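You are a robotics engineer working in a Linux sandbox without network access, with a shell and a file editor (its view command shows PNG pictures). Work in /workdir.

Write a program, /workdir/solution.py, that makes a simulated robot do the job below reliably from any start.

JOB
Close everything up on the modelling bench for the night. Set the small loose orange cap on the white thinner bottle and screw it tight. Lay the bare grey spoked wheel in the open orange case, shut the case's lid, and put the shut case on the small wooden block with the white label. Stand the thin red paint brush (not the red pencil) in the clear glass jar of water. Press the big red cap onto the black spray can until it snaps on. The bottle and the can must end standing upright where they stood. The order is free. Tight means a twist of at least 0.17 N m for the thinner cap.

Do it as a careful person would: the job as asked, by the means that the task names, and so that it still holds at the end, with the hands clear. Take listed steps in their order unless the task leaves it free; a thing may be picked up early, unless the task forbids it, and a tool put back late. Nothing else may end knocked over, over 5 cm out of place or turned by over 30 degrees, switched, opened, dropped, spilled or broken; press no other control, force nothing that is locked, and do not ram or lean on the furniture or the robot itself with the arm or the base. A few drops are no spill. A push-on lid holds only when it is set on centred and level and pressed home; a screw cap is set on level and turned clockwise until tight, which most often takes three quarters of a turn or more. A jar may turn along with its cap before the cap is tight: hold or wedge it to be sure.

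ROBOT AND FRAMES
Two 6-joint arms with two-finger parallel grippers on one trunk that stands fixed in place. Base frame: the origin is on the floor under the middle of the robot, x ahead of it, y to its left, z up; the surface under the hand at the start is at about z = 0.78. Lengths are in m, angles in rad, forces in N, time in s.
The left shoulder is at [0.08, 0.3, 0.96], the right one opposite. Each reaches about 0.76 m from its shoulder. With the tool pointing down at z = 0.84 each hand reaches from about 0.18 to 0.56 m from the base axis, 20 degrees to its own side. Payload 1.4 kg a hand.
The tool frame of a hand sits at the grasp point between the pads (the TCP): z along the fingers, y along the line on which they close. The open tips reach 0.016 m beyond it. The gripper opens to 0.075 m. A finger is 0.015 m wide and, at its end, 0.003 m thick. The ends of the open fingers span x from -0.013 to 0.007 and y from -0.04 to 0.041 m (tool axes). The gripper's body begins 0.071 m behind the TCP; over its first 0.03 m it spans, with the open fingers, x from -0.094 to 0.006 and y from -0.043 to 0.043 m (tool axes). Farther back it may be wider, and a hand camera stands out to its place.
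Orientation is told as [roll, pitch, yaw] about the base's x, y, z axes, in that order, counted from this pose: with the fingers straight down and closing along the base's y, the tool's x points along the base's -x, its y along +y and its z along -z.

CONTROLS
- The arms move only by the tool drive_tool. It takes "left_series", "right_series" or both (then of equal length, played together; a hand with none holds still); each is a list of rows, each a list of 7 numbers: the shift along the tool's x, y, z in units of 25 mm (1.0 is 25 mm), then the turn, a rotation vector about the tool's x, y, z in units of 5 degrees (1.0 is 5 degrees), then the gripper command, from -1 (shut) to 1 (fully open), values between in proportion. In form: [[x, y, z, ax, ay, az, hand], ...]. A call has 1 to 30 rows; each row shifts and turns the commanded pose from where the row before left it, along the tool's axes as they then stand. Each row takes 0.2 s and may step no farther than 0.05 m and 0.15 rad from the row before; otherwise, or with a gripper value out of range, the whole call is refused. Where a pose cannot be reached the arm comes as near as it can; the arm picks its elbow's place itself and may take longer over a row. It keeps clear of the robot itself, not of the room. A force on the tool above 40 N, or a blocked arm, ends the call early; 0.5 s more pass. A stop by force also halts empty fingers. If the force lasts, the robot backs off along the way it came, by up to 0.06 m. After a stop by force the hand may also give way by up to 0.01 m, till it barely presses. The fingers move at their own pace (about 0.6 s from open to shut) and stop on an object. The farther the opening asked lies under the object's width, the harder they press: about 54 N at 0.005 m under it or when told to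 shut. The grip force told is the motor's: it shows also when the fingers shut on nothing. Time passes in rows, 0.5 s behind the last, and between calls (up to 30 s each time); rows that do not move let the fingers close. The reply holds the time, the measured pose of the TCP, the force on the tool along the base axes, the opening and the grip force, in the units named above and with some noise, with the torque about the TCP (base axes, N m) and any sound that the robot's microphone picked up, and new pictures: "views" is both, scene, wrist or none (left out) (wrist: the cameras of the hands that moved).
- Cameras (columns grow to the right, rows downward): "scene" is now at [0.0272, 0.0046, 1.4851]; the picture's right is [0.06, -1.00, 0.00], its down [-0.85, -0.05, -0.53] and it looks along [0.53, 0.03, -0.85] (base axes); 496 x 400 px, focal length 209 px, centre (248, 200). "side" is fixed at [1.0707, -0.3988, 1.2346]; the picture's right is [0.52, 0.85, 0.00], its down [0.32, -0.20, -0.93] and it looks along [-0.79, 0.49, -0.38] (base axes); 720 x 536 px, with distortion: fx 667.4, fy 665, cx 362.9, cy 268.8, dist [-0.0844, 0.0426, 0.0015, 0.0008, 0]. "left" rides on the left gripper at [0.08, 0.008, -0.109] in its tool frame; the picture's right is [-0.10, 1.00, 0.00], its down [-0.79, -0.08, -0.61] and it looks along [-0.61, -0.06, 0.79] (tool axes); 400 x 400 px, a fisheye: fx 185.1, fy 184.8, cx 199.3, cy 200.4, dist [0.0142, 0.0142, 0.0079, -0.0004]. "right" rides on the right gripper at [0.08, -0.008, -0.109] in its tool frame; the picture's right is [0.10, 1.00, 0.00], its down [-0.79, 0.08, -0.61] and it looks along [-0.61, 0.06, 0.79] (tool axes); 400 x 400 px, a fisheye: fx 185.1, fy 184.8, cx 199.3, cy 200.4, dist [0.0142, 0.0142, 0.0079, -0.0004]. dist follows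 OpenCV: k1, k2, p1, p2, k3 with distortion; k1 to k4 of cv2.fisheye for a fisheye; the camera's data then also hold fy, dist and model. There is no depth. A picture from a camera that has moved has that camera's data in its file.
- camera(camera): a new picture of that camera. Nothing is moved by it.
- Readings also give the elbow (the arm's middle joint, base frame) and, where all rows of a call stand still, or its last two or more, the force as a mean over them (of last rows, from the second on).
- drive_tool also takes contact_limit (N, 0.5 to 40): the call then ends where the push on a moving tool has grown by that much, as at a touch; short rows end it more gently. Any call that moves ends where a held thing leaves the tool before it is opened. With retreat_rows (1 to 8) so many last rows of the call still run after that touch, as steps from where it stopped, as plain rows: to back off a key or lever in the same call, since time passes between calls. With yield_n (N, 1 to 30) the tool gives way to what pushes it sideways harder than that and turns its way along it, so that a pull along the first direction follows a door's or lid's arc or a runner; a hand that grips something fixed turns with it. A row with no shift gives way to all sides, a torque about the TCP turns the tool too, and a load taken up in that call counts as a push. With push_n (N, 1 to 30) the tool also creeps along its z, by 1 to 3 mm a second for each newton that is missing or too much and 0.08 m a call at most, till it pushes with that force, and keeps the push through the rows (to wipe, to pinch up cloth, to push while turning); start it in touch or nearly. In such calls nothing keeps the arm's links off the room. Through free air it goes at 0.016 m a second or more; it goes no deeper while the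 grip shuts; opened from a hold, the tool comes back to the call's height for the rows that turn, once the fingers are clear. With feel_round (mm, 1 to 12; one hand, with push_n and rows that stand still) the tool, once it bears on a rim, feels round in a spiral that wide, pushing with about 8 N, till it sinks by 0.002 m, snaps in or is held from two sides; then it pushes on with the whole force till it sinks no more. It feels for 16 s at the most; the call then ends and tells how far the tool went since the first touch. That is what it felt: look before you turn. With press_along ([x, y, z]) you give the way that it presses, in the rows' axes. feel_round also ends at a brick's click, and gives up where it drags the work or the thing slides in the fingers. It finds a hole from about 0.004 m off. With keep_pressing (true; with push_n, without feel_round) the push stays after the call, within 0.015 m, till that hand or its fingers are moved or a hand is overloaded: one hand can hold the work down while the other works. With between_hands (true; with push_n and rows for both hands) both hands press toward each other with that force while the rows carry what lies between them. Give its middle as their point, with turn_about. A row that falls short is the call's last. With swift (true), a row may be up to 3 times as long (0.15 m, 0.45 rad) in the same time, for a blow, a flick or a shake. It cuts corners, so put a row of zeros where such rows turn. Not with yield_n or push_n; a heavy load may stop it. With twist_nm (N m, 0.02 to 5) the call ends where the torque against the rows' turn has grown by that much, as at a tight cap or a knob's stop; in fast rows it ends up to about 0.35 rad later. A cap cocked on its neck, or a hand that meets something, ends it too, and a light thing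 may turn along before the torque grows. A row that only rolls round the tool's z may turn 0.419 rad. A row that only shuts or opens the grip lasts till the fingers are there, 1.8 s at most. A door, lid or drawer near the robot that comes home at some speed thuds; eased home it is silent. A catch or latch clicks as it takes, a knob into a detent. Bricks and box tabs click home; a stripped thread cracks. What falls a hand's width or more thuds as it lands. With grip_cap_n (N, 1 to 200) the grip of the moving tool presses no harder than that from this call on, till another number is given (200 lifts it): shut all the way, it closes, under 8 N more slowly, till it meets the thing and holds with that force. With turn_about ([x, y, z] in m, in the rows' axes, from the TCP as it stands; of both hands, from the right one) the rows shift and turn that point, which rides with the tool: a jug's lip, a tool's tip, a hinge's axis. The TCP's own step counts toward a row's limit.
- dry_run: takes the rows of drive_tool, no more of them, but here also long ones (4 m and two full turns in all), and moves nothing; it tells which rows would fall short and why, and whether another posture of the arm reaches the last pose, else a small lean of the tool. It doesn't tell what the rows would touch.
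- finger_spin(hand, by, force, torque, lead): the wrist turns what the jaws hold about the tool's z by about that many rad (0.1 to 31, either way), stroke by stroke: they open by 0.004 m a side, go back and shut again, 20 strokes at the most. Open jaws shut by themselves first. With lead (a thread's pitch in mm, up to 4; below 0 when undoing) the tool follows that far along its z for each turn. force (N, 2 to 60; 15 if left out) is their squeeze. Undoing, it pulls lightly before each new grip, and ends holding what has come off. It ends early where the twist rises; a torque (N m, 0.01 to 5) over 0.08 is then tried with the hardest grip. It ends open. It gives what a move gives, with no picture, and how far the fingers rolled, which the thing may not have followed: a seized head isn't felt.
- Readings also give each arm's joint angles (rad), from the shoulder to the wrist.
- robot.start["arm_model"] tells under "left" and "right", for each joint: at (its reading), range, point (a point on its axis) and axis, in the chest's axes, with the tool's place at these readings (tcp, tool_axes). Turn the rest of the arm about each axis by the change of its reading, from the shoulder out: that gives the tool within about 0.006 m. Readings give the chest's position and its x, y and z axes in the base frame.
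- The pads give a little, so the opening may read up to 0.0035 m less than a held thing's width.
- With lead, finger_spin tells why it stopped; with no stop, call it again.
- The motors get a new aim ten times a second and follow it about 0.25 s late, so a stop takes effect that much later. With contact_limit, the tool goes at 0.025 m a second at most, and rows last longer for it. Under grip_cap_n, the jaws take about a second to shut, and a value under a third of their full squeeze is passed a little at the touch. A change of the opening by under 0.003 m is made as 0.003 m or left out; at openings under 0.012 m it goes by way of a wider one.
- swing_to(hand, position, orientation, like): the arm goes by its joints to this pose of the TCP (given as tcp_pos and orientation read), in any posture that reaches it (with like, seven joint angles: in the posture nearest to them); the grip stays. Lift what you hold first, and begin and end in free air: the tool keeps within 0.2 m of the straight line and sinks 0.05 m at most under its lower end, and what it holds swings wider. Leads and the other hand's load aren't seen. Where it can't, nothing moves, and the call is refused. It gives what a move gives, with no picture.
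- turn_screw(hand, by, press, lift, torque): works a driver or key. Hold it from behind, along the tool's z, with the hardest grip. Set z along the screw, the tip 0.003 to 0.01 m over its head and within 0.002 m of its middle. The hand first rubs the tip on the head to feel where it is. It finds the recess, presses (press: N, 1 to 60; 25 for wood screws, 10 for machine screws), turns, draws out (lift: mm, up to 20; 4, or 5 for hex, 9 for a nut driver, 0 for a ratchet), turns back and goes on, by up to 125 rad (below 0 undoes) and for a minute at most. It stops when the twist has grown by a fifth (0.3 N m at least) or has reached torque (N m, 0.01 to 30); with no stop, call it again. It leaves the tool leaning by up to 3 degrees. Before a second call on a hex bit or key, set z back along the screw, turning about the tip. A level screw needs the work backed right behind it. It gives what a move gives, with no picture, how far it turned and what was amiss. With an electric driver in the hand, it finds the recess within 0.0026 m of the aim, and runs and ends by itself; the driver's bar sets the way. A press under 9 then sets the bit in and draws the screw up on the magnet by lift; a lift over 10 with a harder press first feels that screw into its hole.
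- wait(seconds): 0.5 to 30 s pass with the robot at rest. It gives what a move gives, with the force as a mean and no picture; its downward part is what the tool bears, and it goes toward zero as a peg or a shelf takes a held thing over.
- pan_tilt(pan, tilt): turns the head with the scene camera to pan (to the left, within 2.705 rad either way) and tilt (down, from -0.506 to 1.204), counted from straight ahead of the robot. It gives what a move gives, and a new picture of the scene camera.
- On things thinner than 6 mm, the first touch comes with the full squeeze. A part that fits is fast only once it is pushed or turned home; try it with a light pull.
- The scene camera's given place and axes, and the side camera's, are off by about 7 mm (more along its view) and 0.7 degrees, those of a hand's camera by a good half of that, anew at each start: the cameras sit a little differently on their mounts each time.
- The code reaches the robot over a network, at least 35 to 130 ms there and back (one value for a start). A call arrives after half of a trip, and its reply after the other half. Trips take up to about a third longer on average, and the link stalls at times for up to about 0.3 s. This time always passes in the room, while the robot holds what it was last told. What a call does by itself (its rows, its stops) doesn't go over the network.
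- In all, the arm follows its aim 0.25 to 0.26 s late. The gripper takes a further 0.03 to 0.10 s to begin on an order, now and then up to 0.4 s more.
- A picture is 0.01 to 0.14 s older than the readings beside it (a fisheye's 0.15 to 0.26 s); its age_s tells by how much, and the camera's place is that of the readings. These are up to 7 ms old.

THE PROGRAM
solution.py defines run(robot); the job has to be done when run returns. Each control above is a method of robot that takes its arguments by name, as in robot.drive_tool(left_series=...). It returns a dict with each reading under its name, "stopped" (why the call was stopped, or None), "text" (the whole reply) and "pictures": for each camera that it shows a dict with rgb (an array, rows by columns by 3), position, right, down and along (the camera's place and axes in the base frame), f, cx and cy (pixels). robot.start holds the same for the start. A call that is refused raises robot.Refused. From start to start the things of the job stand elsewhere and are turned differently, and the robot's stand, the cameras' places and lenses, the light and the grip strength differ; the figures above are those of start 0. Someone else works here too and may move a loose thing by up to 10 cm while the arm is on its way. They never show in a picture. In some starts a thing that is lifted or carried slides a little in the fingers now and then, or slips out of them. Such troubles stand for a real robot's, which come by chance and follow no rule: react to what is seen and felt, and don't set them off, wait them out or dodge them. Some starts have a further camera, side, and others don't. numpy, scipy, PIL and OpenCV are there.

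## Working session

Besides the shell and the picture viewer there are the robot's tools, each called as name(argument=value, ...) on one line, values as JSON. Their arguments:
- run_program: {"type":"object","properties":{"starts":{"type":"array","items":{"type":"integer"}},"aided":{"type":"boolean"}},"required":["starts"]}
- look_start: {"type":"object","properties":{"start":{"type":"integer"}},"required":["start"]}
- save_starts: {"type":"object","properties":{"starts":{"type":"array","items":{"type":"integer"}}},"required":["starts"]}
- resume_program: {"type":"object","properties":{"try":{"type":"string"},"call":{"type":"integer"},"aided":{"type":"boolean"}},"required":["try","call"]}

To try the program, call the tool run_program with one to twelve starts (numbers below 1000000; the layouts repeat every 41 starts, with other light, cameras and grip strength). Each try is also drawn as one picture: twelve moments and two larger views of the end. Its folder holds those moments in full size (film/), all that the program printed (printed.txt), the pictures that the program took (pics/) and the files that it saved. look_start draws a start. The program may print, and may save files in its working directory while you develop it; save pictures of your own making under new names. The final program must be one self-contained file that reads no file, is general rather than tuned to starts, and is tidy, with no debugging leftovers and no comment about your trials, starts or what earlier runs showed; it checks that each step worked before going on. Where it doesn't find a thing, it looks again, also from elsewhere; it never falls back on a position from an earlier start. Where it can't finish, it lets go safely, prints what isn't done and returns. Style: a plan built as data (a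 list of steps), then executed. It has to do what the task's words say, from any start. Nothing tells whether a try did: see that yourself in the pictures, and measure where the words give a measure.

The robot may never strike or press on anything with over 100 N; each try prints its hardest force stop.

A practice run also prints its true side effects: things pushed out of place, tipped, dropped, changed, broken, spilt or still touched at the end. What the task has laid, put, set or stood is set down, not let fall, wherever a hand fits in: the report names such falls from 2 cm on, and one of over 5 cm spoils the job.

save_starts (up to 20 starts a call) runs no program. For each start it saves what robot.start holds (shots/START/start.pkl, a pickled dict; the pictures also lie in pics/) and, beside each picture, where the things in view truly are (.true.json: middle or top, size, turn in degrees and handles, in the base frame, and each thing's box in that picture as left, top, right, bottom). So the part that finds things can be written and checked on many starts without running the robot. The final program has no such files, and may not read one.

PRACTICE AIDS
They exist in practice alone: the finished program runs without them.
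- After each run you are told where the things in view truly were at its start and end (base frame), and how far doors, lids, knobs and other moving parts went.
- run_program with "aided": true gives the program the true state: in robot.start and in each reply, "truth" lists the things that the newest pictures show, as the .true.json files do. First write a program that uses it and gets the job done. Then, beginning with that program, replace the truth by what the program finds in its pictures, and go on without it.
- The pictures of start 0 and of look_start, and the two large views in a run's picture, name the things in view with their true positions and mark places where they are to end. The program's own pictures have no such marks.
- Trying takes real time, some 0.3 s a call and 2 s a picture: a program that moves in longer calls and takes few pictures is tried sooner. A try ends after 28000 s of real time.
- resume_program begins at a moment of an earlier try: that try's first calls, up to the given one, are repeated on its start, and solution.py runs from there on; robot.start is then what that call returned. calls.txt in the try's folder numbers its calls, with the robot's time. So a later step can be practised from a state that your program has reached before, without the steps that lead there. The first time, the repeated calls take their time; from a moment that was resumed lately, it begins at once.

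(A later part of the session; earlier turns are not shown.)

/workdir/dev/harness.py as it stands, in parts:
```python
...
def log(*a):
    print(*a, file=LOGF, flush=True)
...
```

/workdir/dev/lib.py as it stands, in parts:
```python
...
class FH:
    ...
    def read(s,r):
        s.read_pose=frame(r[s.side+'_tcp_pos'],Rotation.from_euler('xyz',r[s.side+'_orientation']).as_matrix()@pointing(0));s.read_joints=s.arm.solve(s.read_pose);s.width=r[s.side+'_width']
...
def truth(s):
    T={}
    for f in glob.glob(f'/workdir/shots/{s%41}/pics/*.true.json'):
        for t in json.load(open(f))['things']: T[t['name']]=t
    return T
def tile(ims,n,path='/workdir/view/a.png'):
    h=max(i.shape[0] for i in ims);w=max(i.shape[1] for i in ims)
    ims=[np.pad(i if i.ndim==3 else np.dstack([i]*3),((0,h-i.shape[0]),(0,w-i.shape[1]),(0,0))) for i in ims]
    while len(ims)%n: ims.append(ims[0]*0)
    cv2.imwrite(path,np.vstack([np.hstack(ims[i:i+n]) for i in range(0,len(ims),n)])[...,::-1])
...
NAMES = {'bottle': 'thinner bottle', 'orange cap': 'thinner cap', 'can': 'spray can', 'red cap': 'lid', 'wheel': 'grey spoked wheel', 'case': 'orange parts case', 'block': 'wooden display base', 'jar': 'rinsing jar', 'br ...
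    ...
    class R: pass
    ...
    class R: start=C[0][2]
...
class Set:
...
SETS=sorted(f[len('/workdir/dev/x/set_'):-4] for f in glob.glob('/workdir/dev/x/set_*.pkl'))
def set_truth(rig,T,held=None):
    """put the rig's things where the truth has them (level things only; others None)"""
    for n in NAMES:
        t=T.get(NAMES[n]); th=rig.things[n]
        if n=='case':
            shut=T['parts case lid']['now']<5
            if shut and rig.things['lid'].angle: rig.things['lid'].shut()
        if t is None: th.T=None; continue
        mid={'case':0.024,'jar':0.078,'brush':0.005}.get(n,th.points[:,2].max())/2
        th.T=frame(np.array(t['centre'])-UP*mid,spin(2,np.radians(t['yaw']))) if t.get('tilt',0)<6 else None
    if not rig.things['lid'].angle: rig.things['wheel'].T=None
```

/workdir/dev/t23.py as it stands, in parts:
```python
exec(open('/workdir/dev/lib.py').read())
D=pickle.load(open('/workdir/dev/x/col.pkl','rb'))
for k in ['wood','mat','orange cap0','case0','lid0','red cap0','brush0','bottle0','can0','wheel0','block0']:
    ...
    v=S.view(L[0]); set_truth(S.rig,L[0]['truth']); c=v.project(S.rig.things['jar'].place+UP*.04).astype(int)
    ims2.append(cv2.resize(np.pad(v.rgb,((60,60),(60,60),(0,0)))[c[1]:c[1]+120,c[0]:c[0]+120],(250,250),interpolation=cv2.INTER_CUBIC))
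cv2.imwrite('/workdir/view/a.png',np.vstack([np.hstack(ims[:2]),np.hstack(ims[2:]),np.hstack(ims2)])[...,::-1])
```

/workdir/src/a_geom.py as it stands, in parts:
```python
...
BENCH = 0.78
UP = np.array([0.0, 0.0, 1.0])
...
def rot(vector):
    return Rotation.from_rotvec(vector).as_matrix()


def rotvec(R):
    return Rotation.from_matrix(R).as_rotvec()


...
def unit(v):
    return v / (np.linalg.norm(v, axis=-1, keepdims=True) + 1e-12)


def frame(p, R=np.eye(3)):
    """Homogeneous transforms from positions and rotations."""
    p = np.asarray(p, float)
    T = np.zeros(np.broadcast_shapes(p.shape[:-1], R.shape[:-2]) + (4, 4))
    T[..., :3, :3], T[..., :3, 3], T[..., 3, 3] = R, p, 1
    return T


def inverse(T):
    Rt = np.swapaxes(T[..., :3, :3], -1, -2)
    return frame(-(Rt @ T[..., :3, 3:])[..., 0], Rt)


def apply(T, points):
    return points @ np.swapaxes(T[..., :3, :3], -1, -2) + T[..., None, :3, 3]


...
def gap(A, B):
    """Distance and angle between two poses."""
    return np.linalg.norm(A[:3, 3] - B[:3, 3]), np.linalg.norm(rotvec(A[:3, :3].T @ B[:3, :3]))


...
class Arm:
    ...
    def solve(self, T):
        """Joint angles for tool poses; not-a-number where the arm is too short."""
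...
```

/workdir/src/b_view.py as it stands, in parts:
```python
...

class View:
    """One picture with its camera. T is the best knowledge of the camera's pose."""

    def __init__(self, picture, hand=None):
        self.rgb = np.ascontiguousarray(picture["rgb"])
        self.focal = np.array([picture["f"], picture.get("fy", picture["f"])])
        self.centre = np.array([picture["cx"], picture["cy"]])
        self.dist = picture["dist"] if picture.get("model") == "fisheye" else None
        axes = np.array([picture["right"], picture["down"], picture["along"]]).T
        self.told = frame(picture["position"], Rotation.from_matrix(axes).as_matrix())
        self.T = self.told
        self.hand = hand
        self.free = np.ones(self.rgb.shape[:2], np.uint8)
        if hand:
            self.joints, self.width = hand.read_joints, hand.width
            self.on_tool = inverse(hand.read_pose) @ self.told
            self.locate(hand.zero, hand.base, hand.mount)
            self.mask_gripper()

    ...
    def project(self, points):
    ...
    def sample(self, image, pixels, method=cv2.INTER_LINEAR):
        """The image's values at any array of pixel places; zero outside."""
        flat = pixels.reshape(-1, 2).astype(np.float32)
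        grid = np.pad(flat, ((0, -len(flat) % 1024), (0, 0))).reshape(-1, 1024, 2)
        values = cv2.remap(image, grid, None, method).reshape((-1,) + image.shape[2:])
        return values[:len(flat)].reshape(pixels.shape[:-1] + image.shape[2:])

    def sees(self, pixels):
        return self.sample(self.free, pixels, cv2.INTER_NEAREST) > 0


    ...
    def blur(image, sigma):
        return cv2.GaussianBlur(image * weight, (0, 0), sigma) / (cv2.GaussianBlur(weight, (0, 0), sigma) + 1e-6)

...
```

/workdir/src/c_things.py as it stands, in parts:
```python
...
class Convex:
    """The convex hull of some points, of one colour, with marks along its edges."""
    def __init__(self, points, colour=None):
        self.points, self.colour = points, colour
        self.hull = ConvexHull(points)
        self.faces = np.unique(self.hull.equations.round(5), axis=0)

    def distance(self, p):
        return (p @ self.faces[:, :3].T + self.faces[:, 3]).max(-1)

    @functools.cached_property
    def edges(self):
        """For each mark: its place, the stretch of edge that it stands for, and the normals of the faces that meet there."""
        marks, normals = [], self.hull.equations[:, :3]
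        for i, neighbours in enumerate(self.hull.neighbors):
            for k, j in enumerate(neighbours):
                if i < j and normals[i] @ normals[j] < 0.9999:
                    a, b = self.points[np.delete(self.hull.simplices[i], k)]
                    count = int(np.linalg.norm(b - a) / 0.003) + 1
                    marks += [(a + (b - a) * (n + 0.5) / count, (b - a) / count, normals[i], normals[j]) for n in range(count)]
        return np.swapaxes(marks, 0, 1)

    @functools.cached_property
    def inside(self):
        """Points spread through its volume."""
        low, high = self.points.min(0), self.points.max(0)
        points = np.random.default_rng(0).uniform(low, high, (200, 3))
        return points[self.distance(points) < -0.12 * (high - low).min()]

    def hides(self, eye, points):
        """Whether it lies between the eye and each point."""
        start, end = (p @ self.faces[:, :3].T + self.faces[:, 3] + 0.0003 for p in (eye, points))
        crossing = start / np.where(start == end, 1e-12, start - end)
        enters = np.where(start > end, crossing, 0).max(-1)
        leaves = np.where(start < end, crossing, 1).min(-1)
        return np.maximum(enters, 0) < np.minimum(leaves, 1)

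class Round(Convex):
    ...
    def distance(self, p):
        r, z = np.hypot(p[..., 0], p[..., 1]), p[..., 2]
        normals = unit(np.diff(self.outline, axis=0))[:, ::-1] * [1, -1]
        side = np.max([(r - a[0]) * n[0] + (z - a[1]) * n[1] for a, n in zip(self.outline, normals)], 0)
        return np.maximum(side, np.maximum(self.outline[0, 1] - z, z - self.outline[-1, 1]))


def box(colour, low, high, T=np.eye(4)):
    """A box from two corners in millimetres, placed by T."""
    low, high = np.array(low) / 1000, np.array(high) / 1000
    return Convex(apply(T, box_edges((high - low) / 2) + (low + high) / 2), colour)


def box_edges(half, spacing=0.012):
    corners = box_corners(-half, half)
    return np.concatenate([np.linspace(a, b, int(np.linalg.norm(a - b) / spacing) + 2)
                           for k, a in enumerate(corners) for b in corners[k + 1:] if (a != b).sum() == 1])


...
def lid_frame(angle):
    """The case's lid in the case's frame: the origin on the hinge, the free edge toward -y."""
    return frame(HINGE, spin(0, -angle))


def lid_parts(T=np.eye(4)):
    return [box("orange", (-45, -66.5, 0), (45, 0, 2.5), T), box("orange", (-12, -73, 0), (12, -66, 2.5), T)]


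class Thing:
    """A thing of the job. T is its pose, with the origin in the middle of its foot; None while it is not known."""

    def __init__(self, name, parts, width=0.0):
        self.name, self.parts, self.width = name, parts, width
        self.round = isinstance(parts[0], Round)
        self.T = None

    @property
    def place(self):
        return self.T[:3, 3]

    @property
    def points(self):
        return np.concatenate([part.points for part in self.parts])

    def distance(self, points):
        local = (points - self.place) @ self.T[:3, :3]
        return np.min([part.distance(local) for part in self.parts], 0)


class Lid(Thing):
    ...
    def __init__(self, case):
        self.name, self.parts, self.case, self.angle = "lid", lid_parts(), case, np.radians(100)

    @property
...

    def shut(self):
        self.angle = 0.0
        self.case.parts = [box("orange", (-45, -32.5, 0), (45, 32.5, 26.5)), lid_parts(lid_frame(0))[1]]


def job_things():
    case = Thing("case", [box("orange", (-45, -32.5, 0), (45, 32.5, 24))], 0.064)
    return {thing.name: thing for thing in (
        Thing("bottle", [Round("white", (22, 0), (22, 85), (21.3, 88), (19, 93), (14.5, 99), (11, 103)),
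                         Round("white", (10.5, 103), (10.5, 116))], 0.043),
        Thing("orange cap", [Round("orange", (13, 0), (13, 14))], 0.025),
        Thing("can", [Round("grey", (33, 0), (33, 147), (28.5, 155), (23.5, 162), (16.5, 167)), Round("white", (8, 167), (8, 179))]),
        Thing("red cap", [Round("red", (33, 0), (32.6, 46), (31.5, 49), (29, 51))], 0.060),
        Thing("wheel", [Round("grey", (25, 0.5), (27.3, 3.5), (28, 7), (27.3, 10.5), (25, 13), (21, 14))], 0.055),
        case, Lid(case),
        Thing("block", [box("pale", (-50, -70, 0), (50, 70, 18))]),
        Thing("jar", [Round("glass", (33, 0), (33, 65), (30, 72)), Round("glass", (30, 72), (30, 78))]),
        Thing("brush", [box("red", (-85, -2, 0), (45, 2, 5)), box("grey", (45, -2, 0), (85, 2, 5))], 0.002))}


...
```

View /workdir/view/a.png

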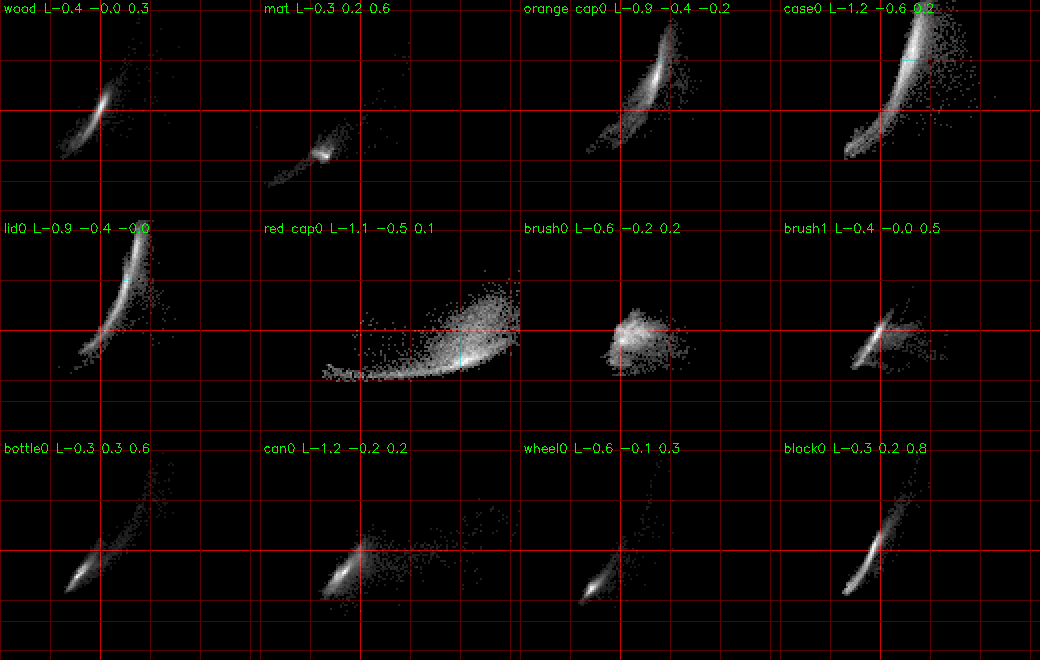

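```bash
cd /workdir; python3 - <<'E'
s=open('dev/t23.py').read()
s=s[:s.index('D=pickle')]+s[s.index('ims=[];'):]
s=s.replace("ims2.append(cv2.resize(np.pad(v.rgb,((60,60),(60,60),(0,0)))[c[1]:c[1]+120,c[0]:c[0]+120],(250,250),interpolation=cv2.INTER_CUBIC))","print(c,L[0]['tag']); ims2.append(cv2.resize(v.rgb[:300,50:350],(250,250),interpolation=cv2.INTER_AREA))")
open('dev/t23.py','w').write(s)
E
python3 dev/t23.py
```

```text
[ 166 -103] look brush,jar holding brush
[180 -40] look brush,jar holding brush
[167 -73] look brush,jar holding brush
[160 -90] look brush,jar holding brush
```

View /workdir/view/a.png

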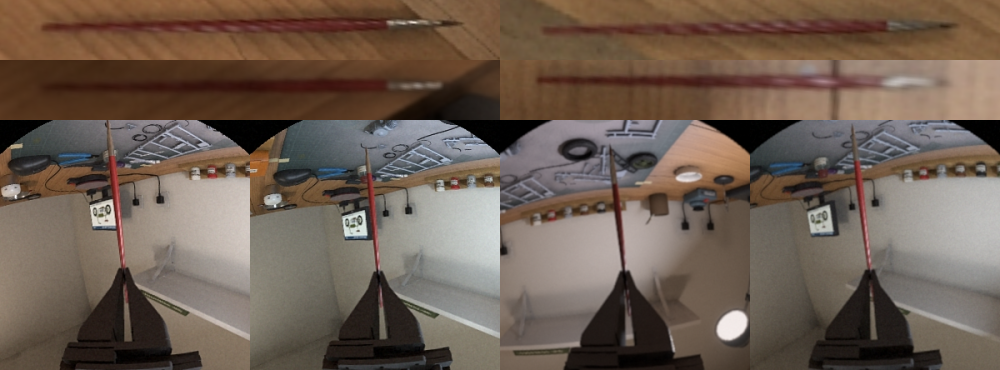

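```bash
cd /workdir
python3 - <<'E'
def sub(f,a,b):
    s=open(f).read(); assert a in s,(f,a); open(f,'w').write(s.replace(a,b))
C='src/c_things.py'; B='src/b_view.py'
sub(C,'[box("red", (-85, -2, 0), (45, 2, 5)), box("grey", (45, -2, 0), (85, 2, 5))]','[rod("red", (-85, 1.3), (0, 2.3), (55, 2.3)), rod("grey", (55, 2.2), (78, 1.5), (86, 0.6))]')
sub(C,'def box_edges(','''def rod(colour, *outline):
    """A thin thing that lies along x, from its outline of (x, radius) in millimetres."""
    xs = np.r_[np.arange(outline[0][0], outline[-1][0], 12), outline[-1][0]]
    radii = np.interp(xs, *np.transpose(outline))
    return Convex(np.array([(x, r * np.cos(a), 2.5 + r * np.sin(a)) for x, r in zip(xs, radii) for a in np.arange(9) * np.pi / 4.5]) / 1000, colour)


def box_edges(''')
sub(C,'"white"','"grey"')
sub(C,'''        self.name, self.parts, self.width = name, parts, width
''','''        self.name, self.parts, self.width = name, parts, width
        self.looks = parts                    # the parts as they show in a picture
''')
sub(C,'''        self.name, self.parts, self.case, self.angle = "lid", lid_parts(), case, np.radians(100)
''','''        self.name, self.parts, self.looks, self.case = "lid", lid_parts(), [], case
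        self.open()
''')
sub(C,'''    def shut(self):
        self.angle = 0.0
        self.case.parts = [''','''    def open(self):
        self.angle = np.radians(100)
        walls = [((-45, -32.5, 0), (45, -29, 24)), ((-45, 29, 0), (45, 32.5, 24)), ((-45, -32.5, 0), (-41, 32.5, 24)),
                 ((41, -32.5, 0), (45, 32.5, 24)), ((-45, -32.5, 0), (45, 32.5, 2))]
        self.case.parts = [box("orange", (-45, -32.5, 0), (45, 32.5, 24))]
        self.case.looks = [box("orange", *wall) for wall in walls] + lid_parts(lid_frame(self.angle))

    def shut(self):
        self.angle = 0.0
        self.case.parts = self.case.looks = [''')
sub(B,'''    def __init__(self, picture, hand=None):
        self.rgb =''','''    def __init__(self, picture, hand=None):
        self.balance = np.ones(3)
        self.rgb =''')
sub(B,'''    @property
    def eye(self):''','''    @functools.cached_property
    def tones(self):
        """Brightness and two colour ratios, in logarithms, weighted by how well each tells an edge."""
        red, green, blue = cv2.split(np.log(cv2.GaussianBlur(self.rgb.astype(np.float32), (0, 0), 0.6) + 8))
        return cv2.merge([(red + green + blue) / 3, 2 * (red - green), 1.2 * (green - blue)])

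    @functools.cached_property
    def colours(self):
        """How much each pixel has of each colour. Glare leaves the hue as it is."""
        red, green, blue = cv2.split((cv2.GaussianBlur(self.rgb.astype(np.float32), (0, 0), 0.7) + 4) * self.balance.astype(np.float32))
        depth, hue = (red - blue) / red, (green - blue) / np.maximum(red - blue, 1)
        vivid = ramp(depth, 0.15, 0.3)
        return {"orange": ramp((depth - 0.52) / 0.24 + (0.445 - hue) / 0.12, 0.45, 1.1) * ramp(hue, 0.15, 0.25) * vivid,
                "red": ramp(hue, 0.40, 0.15) * vivid,
                "grey": ramp(depth, 0.46, 0.25),
                "pale": ramp(hue, 0.455, 0.495) * ramp(hue, 0.62, 0.56) * vivid}

    @property
    def eye(self):''')
sub(B,'class View:','''def ramp(values, zero, one):
    return np.clip((values - zero) / (one - zero), 0, 1)


def white_balance(views):
    """Gains that give the bench's wood its usual colour in the pictures of one camera."""
    places = np.random.default_rng(0).uniform([0.24, -0.42, BENCH], [0.54, 0.42, BENCH], (1500, 3))
    pixels = [view.project(places) for view in views]
    wood = np.vstack([view.sample(view.rgb, p)[view.sees(p)] for view, p in zip(views, pixels)]) + 4.0
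    return np.array([1.405, 1, 0.677]) / np.median(wood / wood[:, 1:2], axis=0)


class View:''')
E
cat > src/c_u_sight.py <<'E'


# ---------------------------------------------------------------- fitting shapes to pictures

def hidden(eye, points, things):
    """Whether any of the things, given as (parts, pose), lies between the eye and each point."""
    result = np.zeros(len(points), bool)
    rays = unit(points - eye)
    for parts, T in things:
        local_eye, local = (eye - T[:3, 3]) @ T[:3, :3], (points - T[:3, 3]) @ T[:3, :3]
        for part in parts:
            low, high = part.points.min(0), part.points.max(0)
            miss = np.linalg.norm(np.cross(rays, apply(T, (low + high)[None] / 2) - eye), axis=-1)
            near = ~result & (miss < np.linalg.norm(high - low) / 2)
            if part.colour != "glass" and near.any():
                result[near] = part.hides(local_eye, local[near])
    return result


def edge_marks(parts, T, view, others, reach):
    """Marks on the edges that a view should show: their places, the way across them (one pixel long), their weights,
    and how much the picture looks like that edge at each pixel along that way."""
    eye, steps, marks = (view.eye - T[:3, 3]) @ T[:3, :3], np.arange(-reach - 4, reach + 5), []
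    for part in parts:
        place, along, first, second = part.edges
        facing = [((eye - place) * normal).sum(1) > 0 for normal in (first, second)]
        shown = np.flatnonzero((facing[0] != facing[1]) | facing[0] & ((first * second).sum(1) < 0.7))
        rim, ray = (facing[0] != facing[1])[shown], place[shown] - eye
        pixel = np.linalg.norm(ray, axis=1, keepdims=True) / view.focal[0]
        across = np.cross(along[shown], unit(ray))
        weight = np.linalg.norm(across, axis=1) / pixel[:, 0]
        across = pixel * unit(across) * np.sign((across * (first + second)[shown]).sum(1))[:, None] @ T[:3, :3].T
        place = apply(T, place[shown])
        pixels = view.project(place[:, None] + steps[:, None] * across[:, None])
        free = view.sees(pixels)
        seen = free[:, reach + 2:reach + 7].all(1) & ~hidden(view.eye, place, [(parts, T), *others])
        if not seen.any():
            continue
        place, across, weight, rim, pixels, free = (a[seen] for a in (place, across, weight, rim, pixels, free))
        tones = view.sample(view.tones, pixels)
        change = np.linalg.norm(tones[:, 5:-3] - tones[:, 3:-5], axis=-1)
        peak = cv2.dilate(change, np.ones((1, 5), np.uint8))
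        likeness = (change / (peak + 1e-6)) ** 2 * peak ** 2 / (peak ** 2 + 0.1 ** 2)
        rim &= ~hidden(view.eye, view.eye + 2 * (place + 2 * across - view.eye), [(parts, T)])
        if part.colour in view.colours:
            colour = cv2.blur(view.sample(view.colours[part.colour], pixels), (3, 1))
            inner, outer = colour[:, 2:-6], colour[:, 6:-2]
            likeness *= np.where(rim[:, None], 0.35 + 0.25 * inner + 0.4 * ramp(inner - outer, 0, 0.5) - 0.3 * ramp(outer - inner, 0, 0.5), 0.35 + 0.35 * inner)
        valid = free[:, 5:-3] & free[:, 3:-5]
        likeness = np.where(valid, likeness, 0.2)
        marks.append((place, across, np.minimum(weight, 4) * np.where(rim, 1, 0.5), likeness))
    return marks


def moved(T, step):
    """A pose shifted and turned about its own origin, along the base's axes."""
    return frame(T[:3, 3] + step[:3], rot(step[3:]) @ T[:3, :3])


class Fit:
    """The pose near a guess at which a shape's edges lie best on those of some pictures.
    The guess may be off by freedom @ (some numbers of about one)."""

    def __init__(self, parts, guess, freedom, views, others=()):
        self.T, self.support, self.length = guess, 0.0, 0.0
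        nearest = min(np.linalg.norm(view.eye - guess[:3, 3]) for view in views)
        reach = int(np.clip(2.5 * np.abs(freedom[:3]).max() * 185 / nearest, 6, 30))
        amounts = np.zeros(freedom.shape[1])
        for stage, reach in enumerate((reach, 6, 5)):
            marks = [mark for view in views for mark in edge_marks(parts, self.T, view, others, reach)]
            if not marks:
                return
            place, across, weight, likeness = map(np.concatenate, zip(*marks))
            slopes = np.c_[across, np.cross(place - self.T[:3, 3], across)] @ freedom / (across ** 2).sum(1)[:, None]
            self.length = weight.sum()
            weight = weight / self.length * min(self.length / 5, 40)
            step = self.search(slopes, weight, likeness) if stage == 0 else np.zeros_like(amounts)
            offsets = np.arange(-reach, reach + 1)
            for width in (2.0, 1.5, 1.2, 1.0, 1.0):
                nearness = np.exp(-0.5 * ((offsets - (slopes @ step)[:, None]) / width) ** 2)
                pull = likeness ** 2 * nearness
                aims, trust = pull @ offsets / (pull.sum(1) + 1e-9), 4 * weight * pull.sum(1) / (pull.sum(1) + 0.25)
                step = np.linalg.solve((slopes.T * trust) @ slopes + np.eye(len(step)), slopes.T @ (trust * aims) - amounts)
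            amounts = amounts + step
            self.T = moved(guess, freedom @ amounts)
        self.amounts = amounts
        self.support = np.average((likeness * np.sqrt(nearness)).max(1), weights=weight)
        self.clutter = np.average(likeness.mean(1), weights=weight)

    @staticmethod
    def search(slopes, weight, likeness):
        """The best of many random steps."""
        chance = np.random.default_rng(0)
        reach, every = likeness.shape[1] // 2, slice(None, None, len(weight) // 400 + 1)
        table = np.pad(cv2.GaussianBlur(likeness[every].astype(np.float32), (7, 1), 1.2), ((0, 0), (1, 1)), constant_values=0.1)
        steps = 1.1 * chance.normal(size=(1200, slopes.shape[1]))
        for spread in (0.25, 0.1, None):
            columns = np.clip((steps @ slopes[every].T).round().astype(int) + reach + 1, 0, 2 * reach + 2)
            scores = 60 * table[np.arange(len(table)), columns] @ weight[every] / weight[every].sum() - 0.5 * (steps ** 2).sum(1)
            best = steps[np.argsort(-scores)[:12]]
            if spread:
                steps = np.vstack([best, np.repeat(best, 30, axis=0) + spread * chance.normal(size=(360, slopes.shape[1]))])
        return best[0]


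def filling(parts, T, views, others=()):
    """How much of a shape's colour the pictures show inside of it."""
    shares = []
    for view in views:
        for part in parts:
            if part.colour in view.colours:
                points = apply(T, part.inside[:60])
                pixels = view.project(points)
                shares += list(view.sample(view.colours[part.colour], pixels)[view.sees(pixels) & ~hidden(view.eye, points, others)])
    return np.mean(shares) if len(shares) > 5 else None


def standing(thing, shift=0.008, turn=0.08):
    """The freedom of a thing that stands on something."""
    return np.diag([shift, shift, 0.0015, 0.008, 0.008, 0 if thing.round else turn])
E
cat >> dev/lib.py <<'E'
def balance_set(S):
    V=[(x['cam'],S.view(x)) for x in S.survey]
    S.bal={c:white_balance([v for k,v in V if k==c]) for c in ('left','right','scene')}
    for c,v in V: v.balance=S.bal[c]
    old=S.view
    def view(x): v=old(x); v.balance=S.bal[x['cam']]; return v
    S.view=view; return [v for c,v in V]
def others_of(rig,th): return [(t.looks,t.T) for t in rig.things.values() if t is not th and t.T is not None]
def draw(v,parts,T,others=(),col=(0,255,0),half=70,scale=3,im=None,c=None):
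    c=v.project(apply(T,np.vstack([p.points for p in parts]).mean(0)[None]))[0].round().astype(int).clip(0,v.rgb.shape[0]) if c is None else c
    if im is None: im=cv2.resize(np.pad(v.rgb,((half,half),(half,half),(0,0)))[c[1]:c[1]+2*half,c[0]:c[0]+2*half],None,fx=scale,fy=scale,interpolation=cv2.INTER_CUBIC)
    for m in edge_marks(parts,T,v,others,3):
        for u in (v.project(m[0])-c+half+.5)*scale-.5: cv2.circle(im,tuple(u.round().astype(int)),0,col,-1)
    return im,c
E
cat > dev/t24.py <<'E'
exec(open('/workdir/dev/lib.py').read())
# standing things in single look views: error against truth, support for true and for displaced guesses
rng=np.random.default_rng(1); R={}; t0=time.time(); n=0
for run in SETS:
    S=Set(run); balance_set(S); rig=S.rig; last=None
    for k,x in enumerate(S.shots[:150]):
        if not x['tag'].startswith('look'): continue
        names,_,held=x['tag'][5:].partition(' holding '); v=S.view(x); set_truth(rig,x['truth'])
        for name in names.split(','):
            th=rig.things[name]
            if name==held or th.T is None or name=='wheel' and abs(th.place[2]-BENCH)>.003: continue
            oth=others_of(rig,th); d=np.r_[rng.normal(0,.004,2),0,0,0,0 if th.round else rng.normal(0,.04)]
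            f=Fit(th.looks,moved(th.T,d),standing(th),[v],oth); n+=1
            if f.length<15: continue
            e=(f.T[:3,3]-th.place)*1e3; ang=0 if th.round else np.degrees(rotvec(f.T[:3,:3]@th.T[:3,:3].T)[2])
            a=rng.uniform(0,6.3); g=Fit(th.looks,moved(th.T,np.r_[np.array([np.cos(a),np.sin(a)])*rng.uniform(.03,.1),0,0,0,0]),standing(th),[v],oth)
            neg=(g.support,filling(th.looks,g.T,[v],oth) or 0) if g.length>15 and gap(g.T,th.T)[0]>.012 else (0,0)
            R.setdefault(name,[]).append((*e,ang,f.support,filling(th.looks,f.T,[v],oth) or 0,f.length,*neg,SETS.index(run),k))
pickle.dump(R,open('/workdir/dev/x/r24.pkl','wb'))
for k,r in R.items():
    r=np.array(r); p=lambda a,q: np.percentile(a,q).round(2)
    print('%-10s n%d exy'%(k,len(r)),p(np.hypot(r[:,0],r[:,1]),[50,90,100]).round(1),'z',p(r[:,2],[0,50,100]).round(1),'yaw',p(abs(r[:,3]),[90,100]).round(1),'sup',p(r[:,4],[0,5,50]),'neg',p(r[:,7],[50,95,100]),'fill',p(r[:,5],[0,5,50]),'neg',p(r[:,8],[95,100]),'len',p(r[:,6],[0,50]).round())
print((time.time()-t0)/n/2)
E
python3 dev/t24.py
```

```text
Traceback (most recent call last):
  File "/workdir/dev/t24.py", line 17, in <module>
    neg=(g.support,filling(th.looks,g.T,[v],oth) or 0) if g.length>15 and gap(g.T,th.T)[0]>.012 else (0,0)
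                   ~~~~~~~^^^^^^^^^^^^^^^^^^^^^^
  File "SRC", line 650, in filling
  File "SRC", line 247, in sample
cv2.error: OpenCV(4.12.0) /io/opencv/modules/imgproc/src/imgwarp.cpp:1703: error: (-215:Assertion failed) !_map1.empty() in function 'remap'
```

```bash
cd /workdir; python3 - <<'E'
def sub(f,a,b):
    s=open(f).read(); assert a in s,(f,a); open(f,'w').write(s.replace(a,b))
sub('src/c_things.py','''        low, high = self.points.min(0), self.points.max(0)
        points = np.random.default_rng(0).uniform(low, high, (200, 3))
        return points[self.distance(points) < -0.12 * (high - low).min()]
''','''        chance, middle = np.random.default_rng(0), self.points.mean(0)
        a, b = chance.choice(self.points, (2, int(np.sqrt(self.hull.area) / 0.002)))
        return middle + 0.8 * (a + chance.random((len(a), 1)) * (b - a) - middle)
''')
sub('src/c_u_sight.py','part.inside[:60]','part.inside')
E
python3 dev/t24.py
```

```text
orange cap n102 exy [ 2.8  4.4 31. ] z [-5.2 -2.6  4.2] yaw [0. 0.] sup [0.5  0.58 0.83] neg [0.07 0.26 0.35] fill [0.   0.   0.99] neg [0.05 0.67] len [ 33. 105.]
bottle     n114 exy [ 3.8  6.4 11. ] z [-4.4  0.6  6.4] yaw [0. 0.] sup [0.28 0.32 0.46] neg [0.2  0.36 0.43] fill [0.12 0.2  0.79] neg [1. 1.] len [116. 244.]
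wheel      n38 exy [ 5.2  6.7 13.2] z [-8.1 -0.1  3.7] yaw [0. 0.] sup [0.63 0.68 0.94] neg [0.13 0.25 0.37] fill [0.   0.8  0.98] neg [0.69 1.  ] len [ 45. 161.]
case       n82 exy [4.9 7.2 8. ] z [-4.6  0.2  3.7] yaw [1.1 1.7] sup [0.47 0.57 0.69] neg [0.18 0.31 0.37] fill [0.37 0.6  0.87] neg [0.68 0.95] len [197. 458.]
block      n14 exy [6.1 8.9 9.8] z [-3.2 -1.4  0.7] yaw [0.8 1.3] sup [0.35 0.36 0.53] neg [0.22 0.45 0.54] fill [0.19 0.22 0.5 ] neg [0.49 0.52] len [171. 337.]
red cap    n29 exy [3.3 6.2 7. ] z [-4.9 -3.2 -0.9] yaw [0. 0.] sup [0.8  0.82 0.9 ] neg [0.19 0.31 0.59] fill [0.94 0.96 1.  ] neg [0.81 0.97] len [160. 241.]
can        n31 exy [ 7.6 11.1 11.6] z [-6.7 -1.4  2. ] yaw [0. 0.] sup [0.27 0.28 0.46] neg [0.23 0.36 0.37] fill [0.31 0.41 0.76] neg [0.99 1.  ] len [120. 225.]
brush      n19 exy [ 3.6  8.3 12.3] z [-2.1 -0.5  0.1] yaw [0.6 0.8] sup [0.75 0.77 0.82] neg [0.09 0.49 0.7 ] fill [0.7  0.76 0.83] neg [0.59 0.64] len [257. 336.]
jar        n9 exy [10.4 28.2 28.5] z [-2.8  0.5  2.4] yaw [0. 0.] sup [0.41 0.42 0.47] neg [0.41 0.73 0.83] fill [0. 0. 0.] neg [0. 0.] len [108. 320.]
0.02453617513849494
```

```bash
cd /workdir; cat > dev/t25.py <<'E'
exec(open('/workdir/dev/lib.py').read())
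R=pickle.load(open('/workdir/dev/x/r24.pkl','rb'))
for j,run in enumerate(SETS[:7]):
    o=[]
    for k in ('orange cap','wheel','case','red cap','bottle','can'):
        r=np.array(R[k]); r=r[r[:,9]==j][:3]
        if len(r): o.append('%s %s'%(k[:6],np.median(r[:,:3],0).round().astype(int)))
    print(run[-7:],*o)
S=Set('020_start0'); balance_set(S); rig=S.rig; ims=[]
for want in ('look orange cap','look wheel','look orange cap,bottle holding orange cap','look red cap,can holding red cap','look case,block holding case','look case'):
    x=[x for x in S.shots if x['tag']==want][0]; v=S.view(x); set_truth(rig,x['truth']); th=rig.things[want[5:].split(' holding')[0].split(',')[-1]]; oth=others_of(rig,th)
    f=Fit(th.looks,th.T,standing(th),[v],oth)
    im,c=draw(v,th.looks,th.T,oth,(0,0,255),half=60); draw(v,th.looks,f.T,oth,im=im,c=c,half=60); ims.append(im)
tile(ims,3)
E
python3 dev/t25.py
```

```text
_start0 orange [-2  1 -2] wheel [-1  2  0] case [-2  4  0] red ca [ 1  1 -2] bottle [-2  0 -2] can [ 8 -4 -5]
_start7 orange [ 0  3 -3] wheel [ 0  7 -1] case [-1  7  0] red ca [ 3 -2 -3] bottle [1 6 0] can [ 4 -2 -5]
start12 orange [ 1  4 -4] wheel [1 6 0] case [-1  6 -1] bottle [ 3  7 -4]
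start15 orange [ 0  1 -3] wheel [-3  0 -1] case [-5  4  2] red ca [ 2 -1 -3] bottle [ 1  5 -2] can [ 3 -2 -5]
start18 orange [ 0  3 -4] wheel [ 2  3 -1] case [-2  3 -2] red ca [ 2 -6 -3] bottle [ 3  1 -1] can [11 -5  1]
start22 orange [ 1  3 -4] wheel [ 1  6 -2] case [-1  7 -2] red ca [ 2 -3 -5] bottle [ 2  3 -3] can [ 6 -7 -6]
start29 orange [-1  4 -3] wheel [ 1  7 -3] case [ 0  6 -1] bottle [ 1  6 -3]
```

View /workdir/view/a.png

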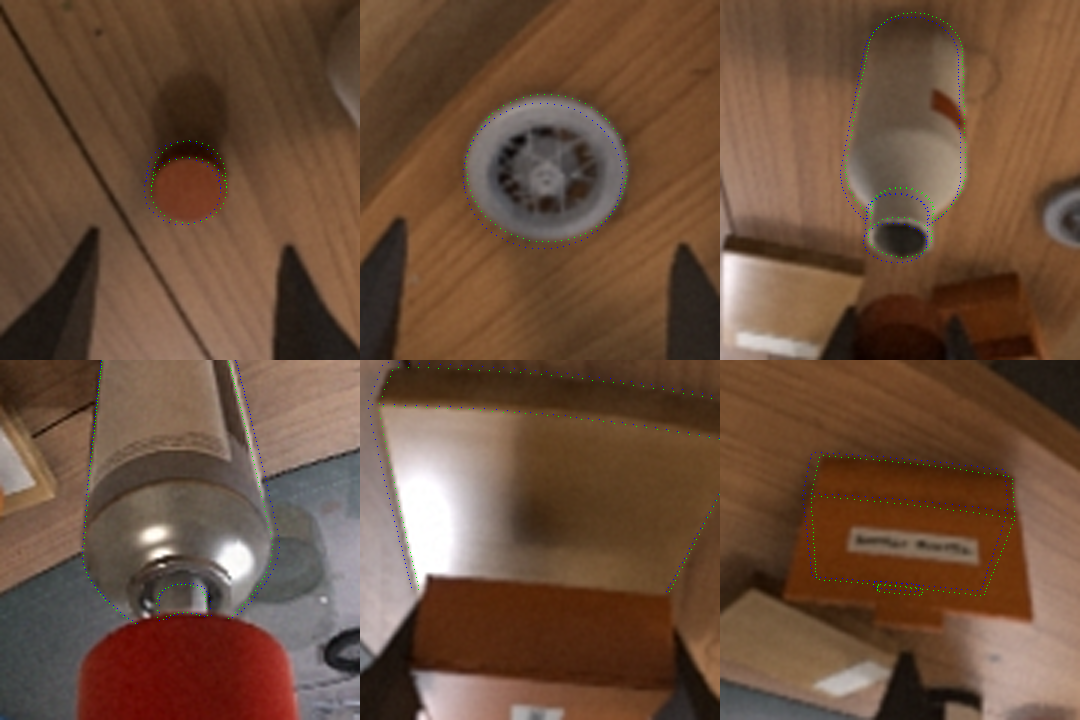

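```bash
cd /workdir
sed -i "s/            if shut and rig.things\['lid'\].angle: rig.things\['lid'\].shut()/            if shut == bool(rig.things['lid'].angle): rig.things['lid'].shut() if shut else rig.things['lid'].open()/" dev/lib.py
cat > dev/t26.py <<'E'
exec(open('/workdir/dev/lib.py').read())
T=truth(0); print({n:T[NAMES[n]].get('size') for n in NAMES})
for run in SETS:
    S=Set(run); balance_set(S); rig=S.rig; o=[]; done=set(); prev=None
    for k,x in enumerate(S.shots[:150]):
        if not x['tag'].startswith('look'): continue
        names,_,held=x['tag'][5:].partition(' holding ')
        if held and held not in done and held!='brush':
            done.add(held); v=S.view(x); set_truth(rig,x['truth']); th=rig.things[held]
            if held=='wheel' and th.T is None: continue
            if th.T is None: continue
            f=Fit(th.looks,th.T,np.diag([.005,.005,.005,.03,.03,0 if th.round else .03]),[v],[])
            mid=UP*th.points[:,2].max()*.6
            p,q=(apply(inverse(v.tool)@M,mid[None])[0]*1e3 for M in (f.T,th.T))
            o.append('%s %s y%.1f/%.1f dz%.1f'%(held[:3],x['cam'][0],p[1],q[1],(f.T[2,3]-th.T[2,3])*1e3))
    print(run[-7:],*o,sep=' | ')
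E
python3 dev/t26.py
```

```text
{'bottle': [0.044, 0.044, 0.116], 'orange cap': [0.026, 0.026, 0.014], 'can': [0.066, 0.066, 0.179], 'red cap': [0.066, 0.066, 0.051], 'wheel': [0.056, 0.056, 0.015], 'case': [0.09, 0.065, 0.024], 'block': [0.1, 0.14, 0.018], 'jar': [0.066, 0.066, 0.078], 'brush': [0.17, 0.004, 0.005]}
_start0 | ora r y1.5/-0.9 dz-5.0 | whe r y1.2/0.2 dz-0.5 | cas r y1.3/0.5 dz1.7 | red l y-0.2/-1.0 dz-3.1
_start7 | ora r y1.8/-2.1 dz-4.6 | whe r y4.1/-3.8 dz-5.3 | cas r y2.5/0.3 dz4.2 | red l y-0.1/0.4 dz-6.7
start12 | ora r y1.1/-2.2 dz-7.0 | whe r y0.8/-2.3 dz-4.0
start15 | ora r y1.1/-0.6 dz-5.7 | whe r y0.5/-1.1 dz-0.7 | red l y-0.6/-0.7 dz-5.1
start18 | ora r y1.0/1.1 dz-4.0 | whe r y2.4/-0.5 dz-2.7 | cas r y2.3/-1.7 dz-0.6 | red l y3.6/0.1 dz-1.7
start22 | ora r y1.6/-1.6 dz-6.0 | whe r y1.5/-3.0 dz-2.0 | cas r y2.1/-4.4 dz0.7 | red l y-0.5/1.3 dz-6.8
start29 | ora r y1.8/-2.9 dz-5.4 | whe r y-2.4/-2.9 dz-3.4 | cas r y0.1/-0.0 dz0.7
start31 | ora r y1.9/1.8 dz-5.2 | whe l y-0.9/2.4 dz-0.3 | cas r y0.9/1.8 dz-2.4 | red l y-1.0/-1.1 dz-7.9
start36 | ora r y-0.0/0.7 dz-0.4 | whe r y1.7/-1.9 dz-0.1 | cas r y1.0/-1.4 dz0.9 | red l y0.2/0.1 dz-4.2
_start6 | ora r y1.0/-1.8 dz-3.0
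```

```bash
cd /workdir; python3 - <<'E'
def sub(f,a,b):
    s=open(f).read(); assert a in s,(f,a); open(f,'w').write(s.replace(a,b))
B='src/b_view.py'; U='src/c_u_sight.py'
s=open(B).read(); i=s.index('    def tones(self):'); j=s.index('    @functools.cached_property\n    def colours')
s=s[:i]+'''    def smooth(self):
        return cv2.GaussianBlur(self.rgb.astype(np.float32), (0, 0), 0.65) + 4

'''+s[j:]
s=s.replace('(cv2.GaussianBlur(self.rgb.astype(np.float32), (0, 0), 0.7) + 4) * self.balance','self.smooth * self.balance')
open(B,'w').write(s)
sub(U,'''        tones = view.sample(view.tones, pixels)
        change = np.linalg.norm(tones[:, 5:-3] - tones[:, 3:-5], axis=-1)
        peak = cv2.dilate(change, np.ones((1, 5), np.uint8))
        likeness = (change / (peak + 1e-6)) ** 2 * peak ** 2 / (peak ** 2 + 0.1 ** 2)
''','''        line = view.sample(view.smooth, pixels)
        change, ratio = (np.linalg.norm((tones[:, 5:-3] - tones[:, 3:-5]) @ OPPONENTS, axis=-1) for tones in (line, np.log(line + 4)))
        peak, ratio = (cv2.dilate(values, np.ones((1, 5), np.uint8)) for values in (change, ratio))
        likeness = (change / (peak + 1e-6)) ** 2 * ratio ** 2 / (ratio ** 2 + 0.1 ** 2)
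''')
sub(U,'def hidden(','''OPPONENTS = np.array([[1 / 3, 2, 0], [1 / 3, -2, 1.2], [1 / 3, 0, -1.2]], np.float32)     # brightness, red-green, green-blue


def hidden(''')
E
python3 dev/t26.py | tail -10; python3 dev/t24.py
```

```text
_start0 | ora r y1.5/-0.9 dz-2.7 | whe r y1.1/0.2 dz-1.4 | cas r y1.5/0.5 dz1.7 | red l y-0.5/-1.0 dz-3.2
_start7 | ora r y1.7/-2.1 dz-2.1 | whe r y3.6/-3.8 dz-5.5 | cas r y2.3/0.3 dz4.2 | red l y-0.1/0.4 dz-6.1
start12 | ora r y0.9/-2.2 dz-4.2 | whe r y0.8/-2.3 dz-3.8
start15 | ora r y1.0/-0.6 dz-3.8 | whe r y0.7/-1.1 dz-1.8 | red l y-0.6/-0.7 dz-4.8
start18 | ora r y1.0/1.1 dz-3.1 | whe r y2.3/-0.5 dz-3.4 | cas r y2.7/-1.7 dz-0.1 | red l y2.9/0.1 dz-1.3
start22 | ora r y1.6/-1.6 dz-4.4 | whe r y1.5/-3.0 dz-3.0 | cas r y1.7/-4.4 dz0.8 | red l y-1.1/1.3 dz-6.7
start29 | ora r y1.8/-2.9 dz-3.7 | whe r y-2.5/-2.9 dz-2.4 | cas r y0.0/-0.0 dz0.9
start31 | ora r y1.6/1.8 dz-3.5 | whe l y-0.9/2.4 dz-0.8 | cas r y1.4/1.8 dz-4.5 | red l y-1.0/-1.1 dz-6.7
start36 | ora r y0.6/0.7 dz-0.7 | whe r y1.8/-1.9 dz-1.2 | cas r y1.2/-1.4 dz0.8 | red l y1.2/0.1 dz-3.5
_start6 | ora r y1.2/-1.8 dz-1.6
orange cap n102 exy [ 2.6  4.1 11.7] z [-4.  -1.5  3.9] yaw [0. 0.] sup [0.3  0.55 0.87] neg [0.07 0.25 0.44] fill [0. 0. 1.] neg [0.04 0.77] len [ 35. 105.]
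bottle     n114 exy [4.  6.2 9.2] z [-4.2 -0.1  5.5] yaw [0. 0.] sup [0.2  0.32 0.46] neg [0.2  0.35 0.44] fill [0.12 0.19 0.8 ] neg [1. 1.] len [120. 243.]
wheel      n38 exy [ 5.4  8.2 14. ] z [-8.2 -1.5  1.9] yaw [0. 0.] sup [0.66 0.69 0.95] neg [0.14 0.22 0.37] fill [0.   0.78 0.98] neg [0.69 1.  ] len [ 43. 160.]
case       n82 exy [4.7 6.8 8.8] z [-2.6  0.6  3.8] yaw [1.  1.7] sup [0.55 0.58 0.72] neg [0.18 0.32 0.37] fill [0.37 0.6  0.87] neg [0.75 0.91] len [192. 462.]
block      n14 exy [ 6.4  9.1 10. ] z [-3.8 -1.5 -0.1] yaw [0.7 1. ] sup [0.35 0.36 0.54] neg [0.21 0.43 0.55] fill [0.19 0.2  0.49] neg [0.5  0.55] len [171. 336.]
red cap    n29 exy [1.9 4.1 4.7] z [-4.2 -2.4 -0.6] yaw [0. 0.] sup [0.88 0.91 0.95] neg [0.18 0.3  0.58] fill [0.94 0.96 1.  ] neg [0.79 0.97] len [168. 244.]
can        n31 exy [6.6 9.4 9.6] z [-6.2 -1.4  2. ] yaw [0. 0.] sup [0.26 0.28 0.44] neg [0.23 0.35 0.37] fill [0.34 0.42 0.76] neg [0.99 1.  ] len [118. 226.]
brush      n19 exy [ 5.4 11.1 11.9] z [-2.  -0.3  0.4] yaw [0.6 0.8] sup [0.77 0.78 0.82] neg [0.09 0.52 0.7 ] fill [0.71 0.76 0.84] neg [0.58 0.72] len [261. 339.]
jar        n9 exy [10.5 24.7 25. ] z [-2.7  0.5  2.6] yaw [0. 0.] sup [0.41 0.41 0.43] neg [0.39 0.51 0.54] fill [0. 0. 0.] neg [0. 0.] len [108. 321.]
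0.02267126635219274
```

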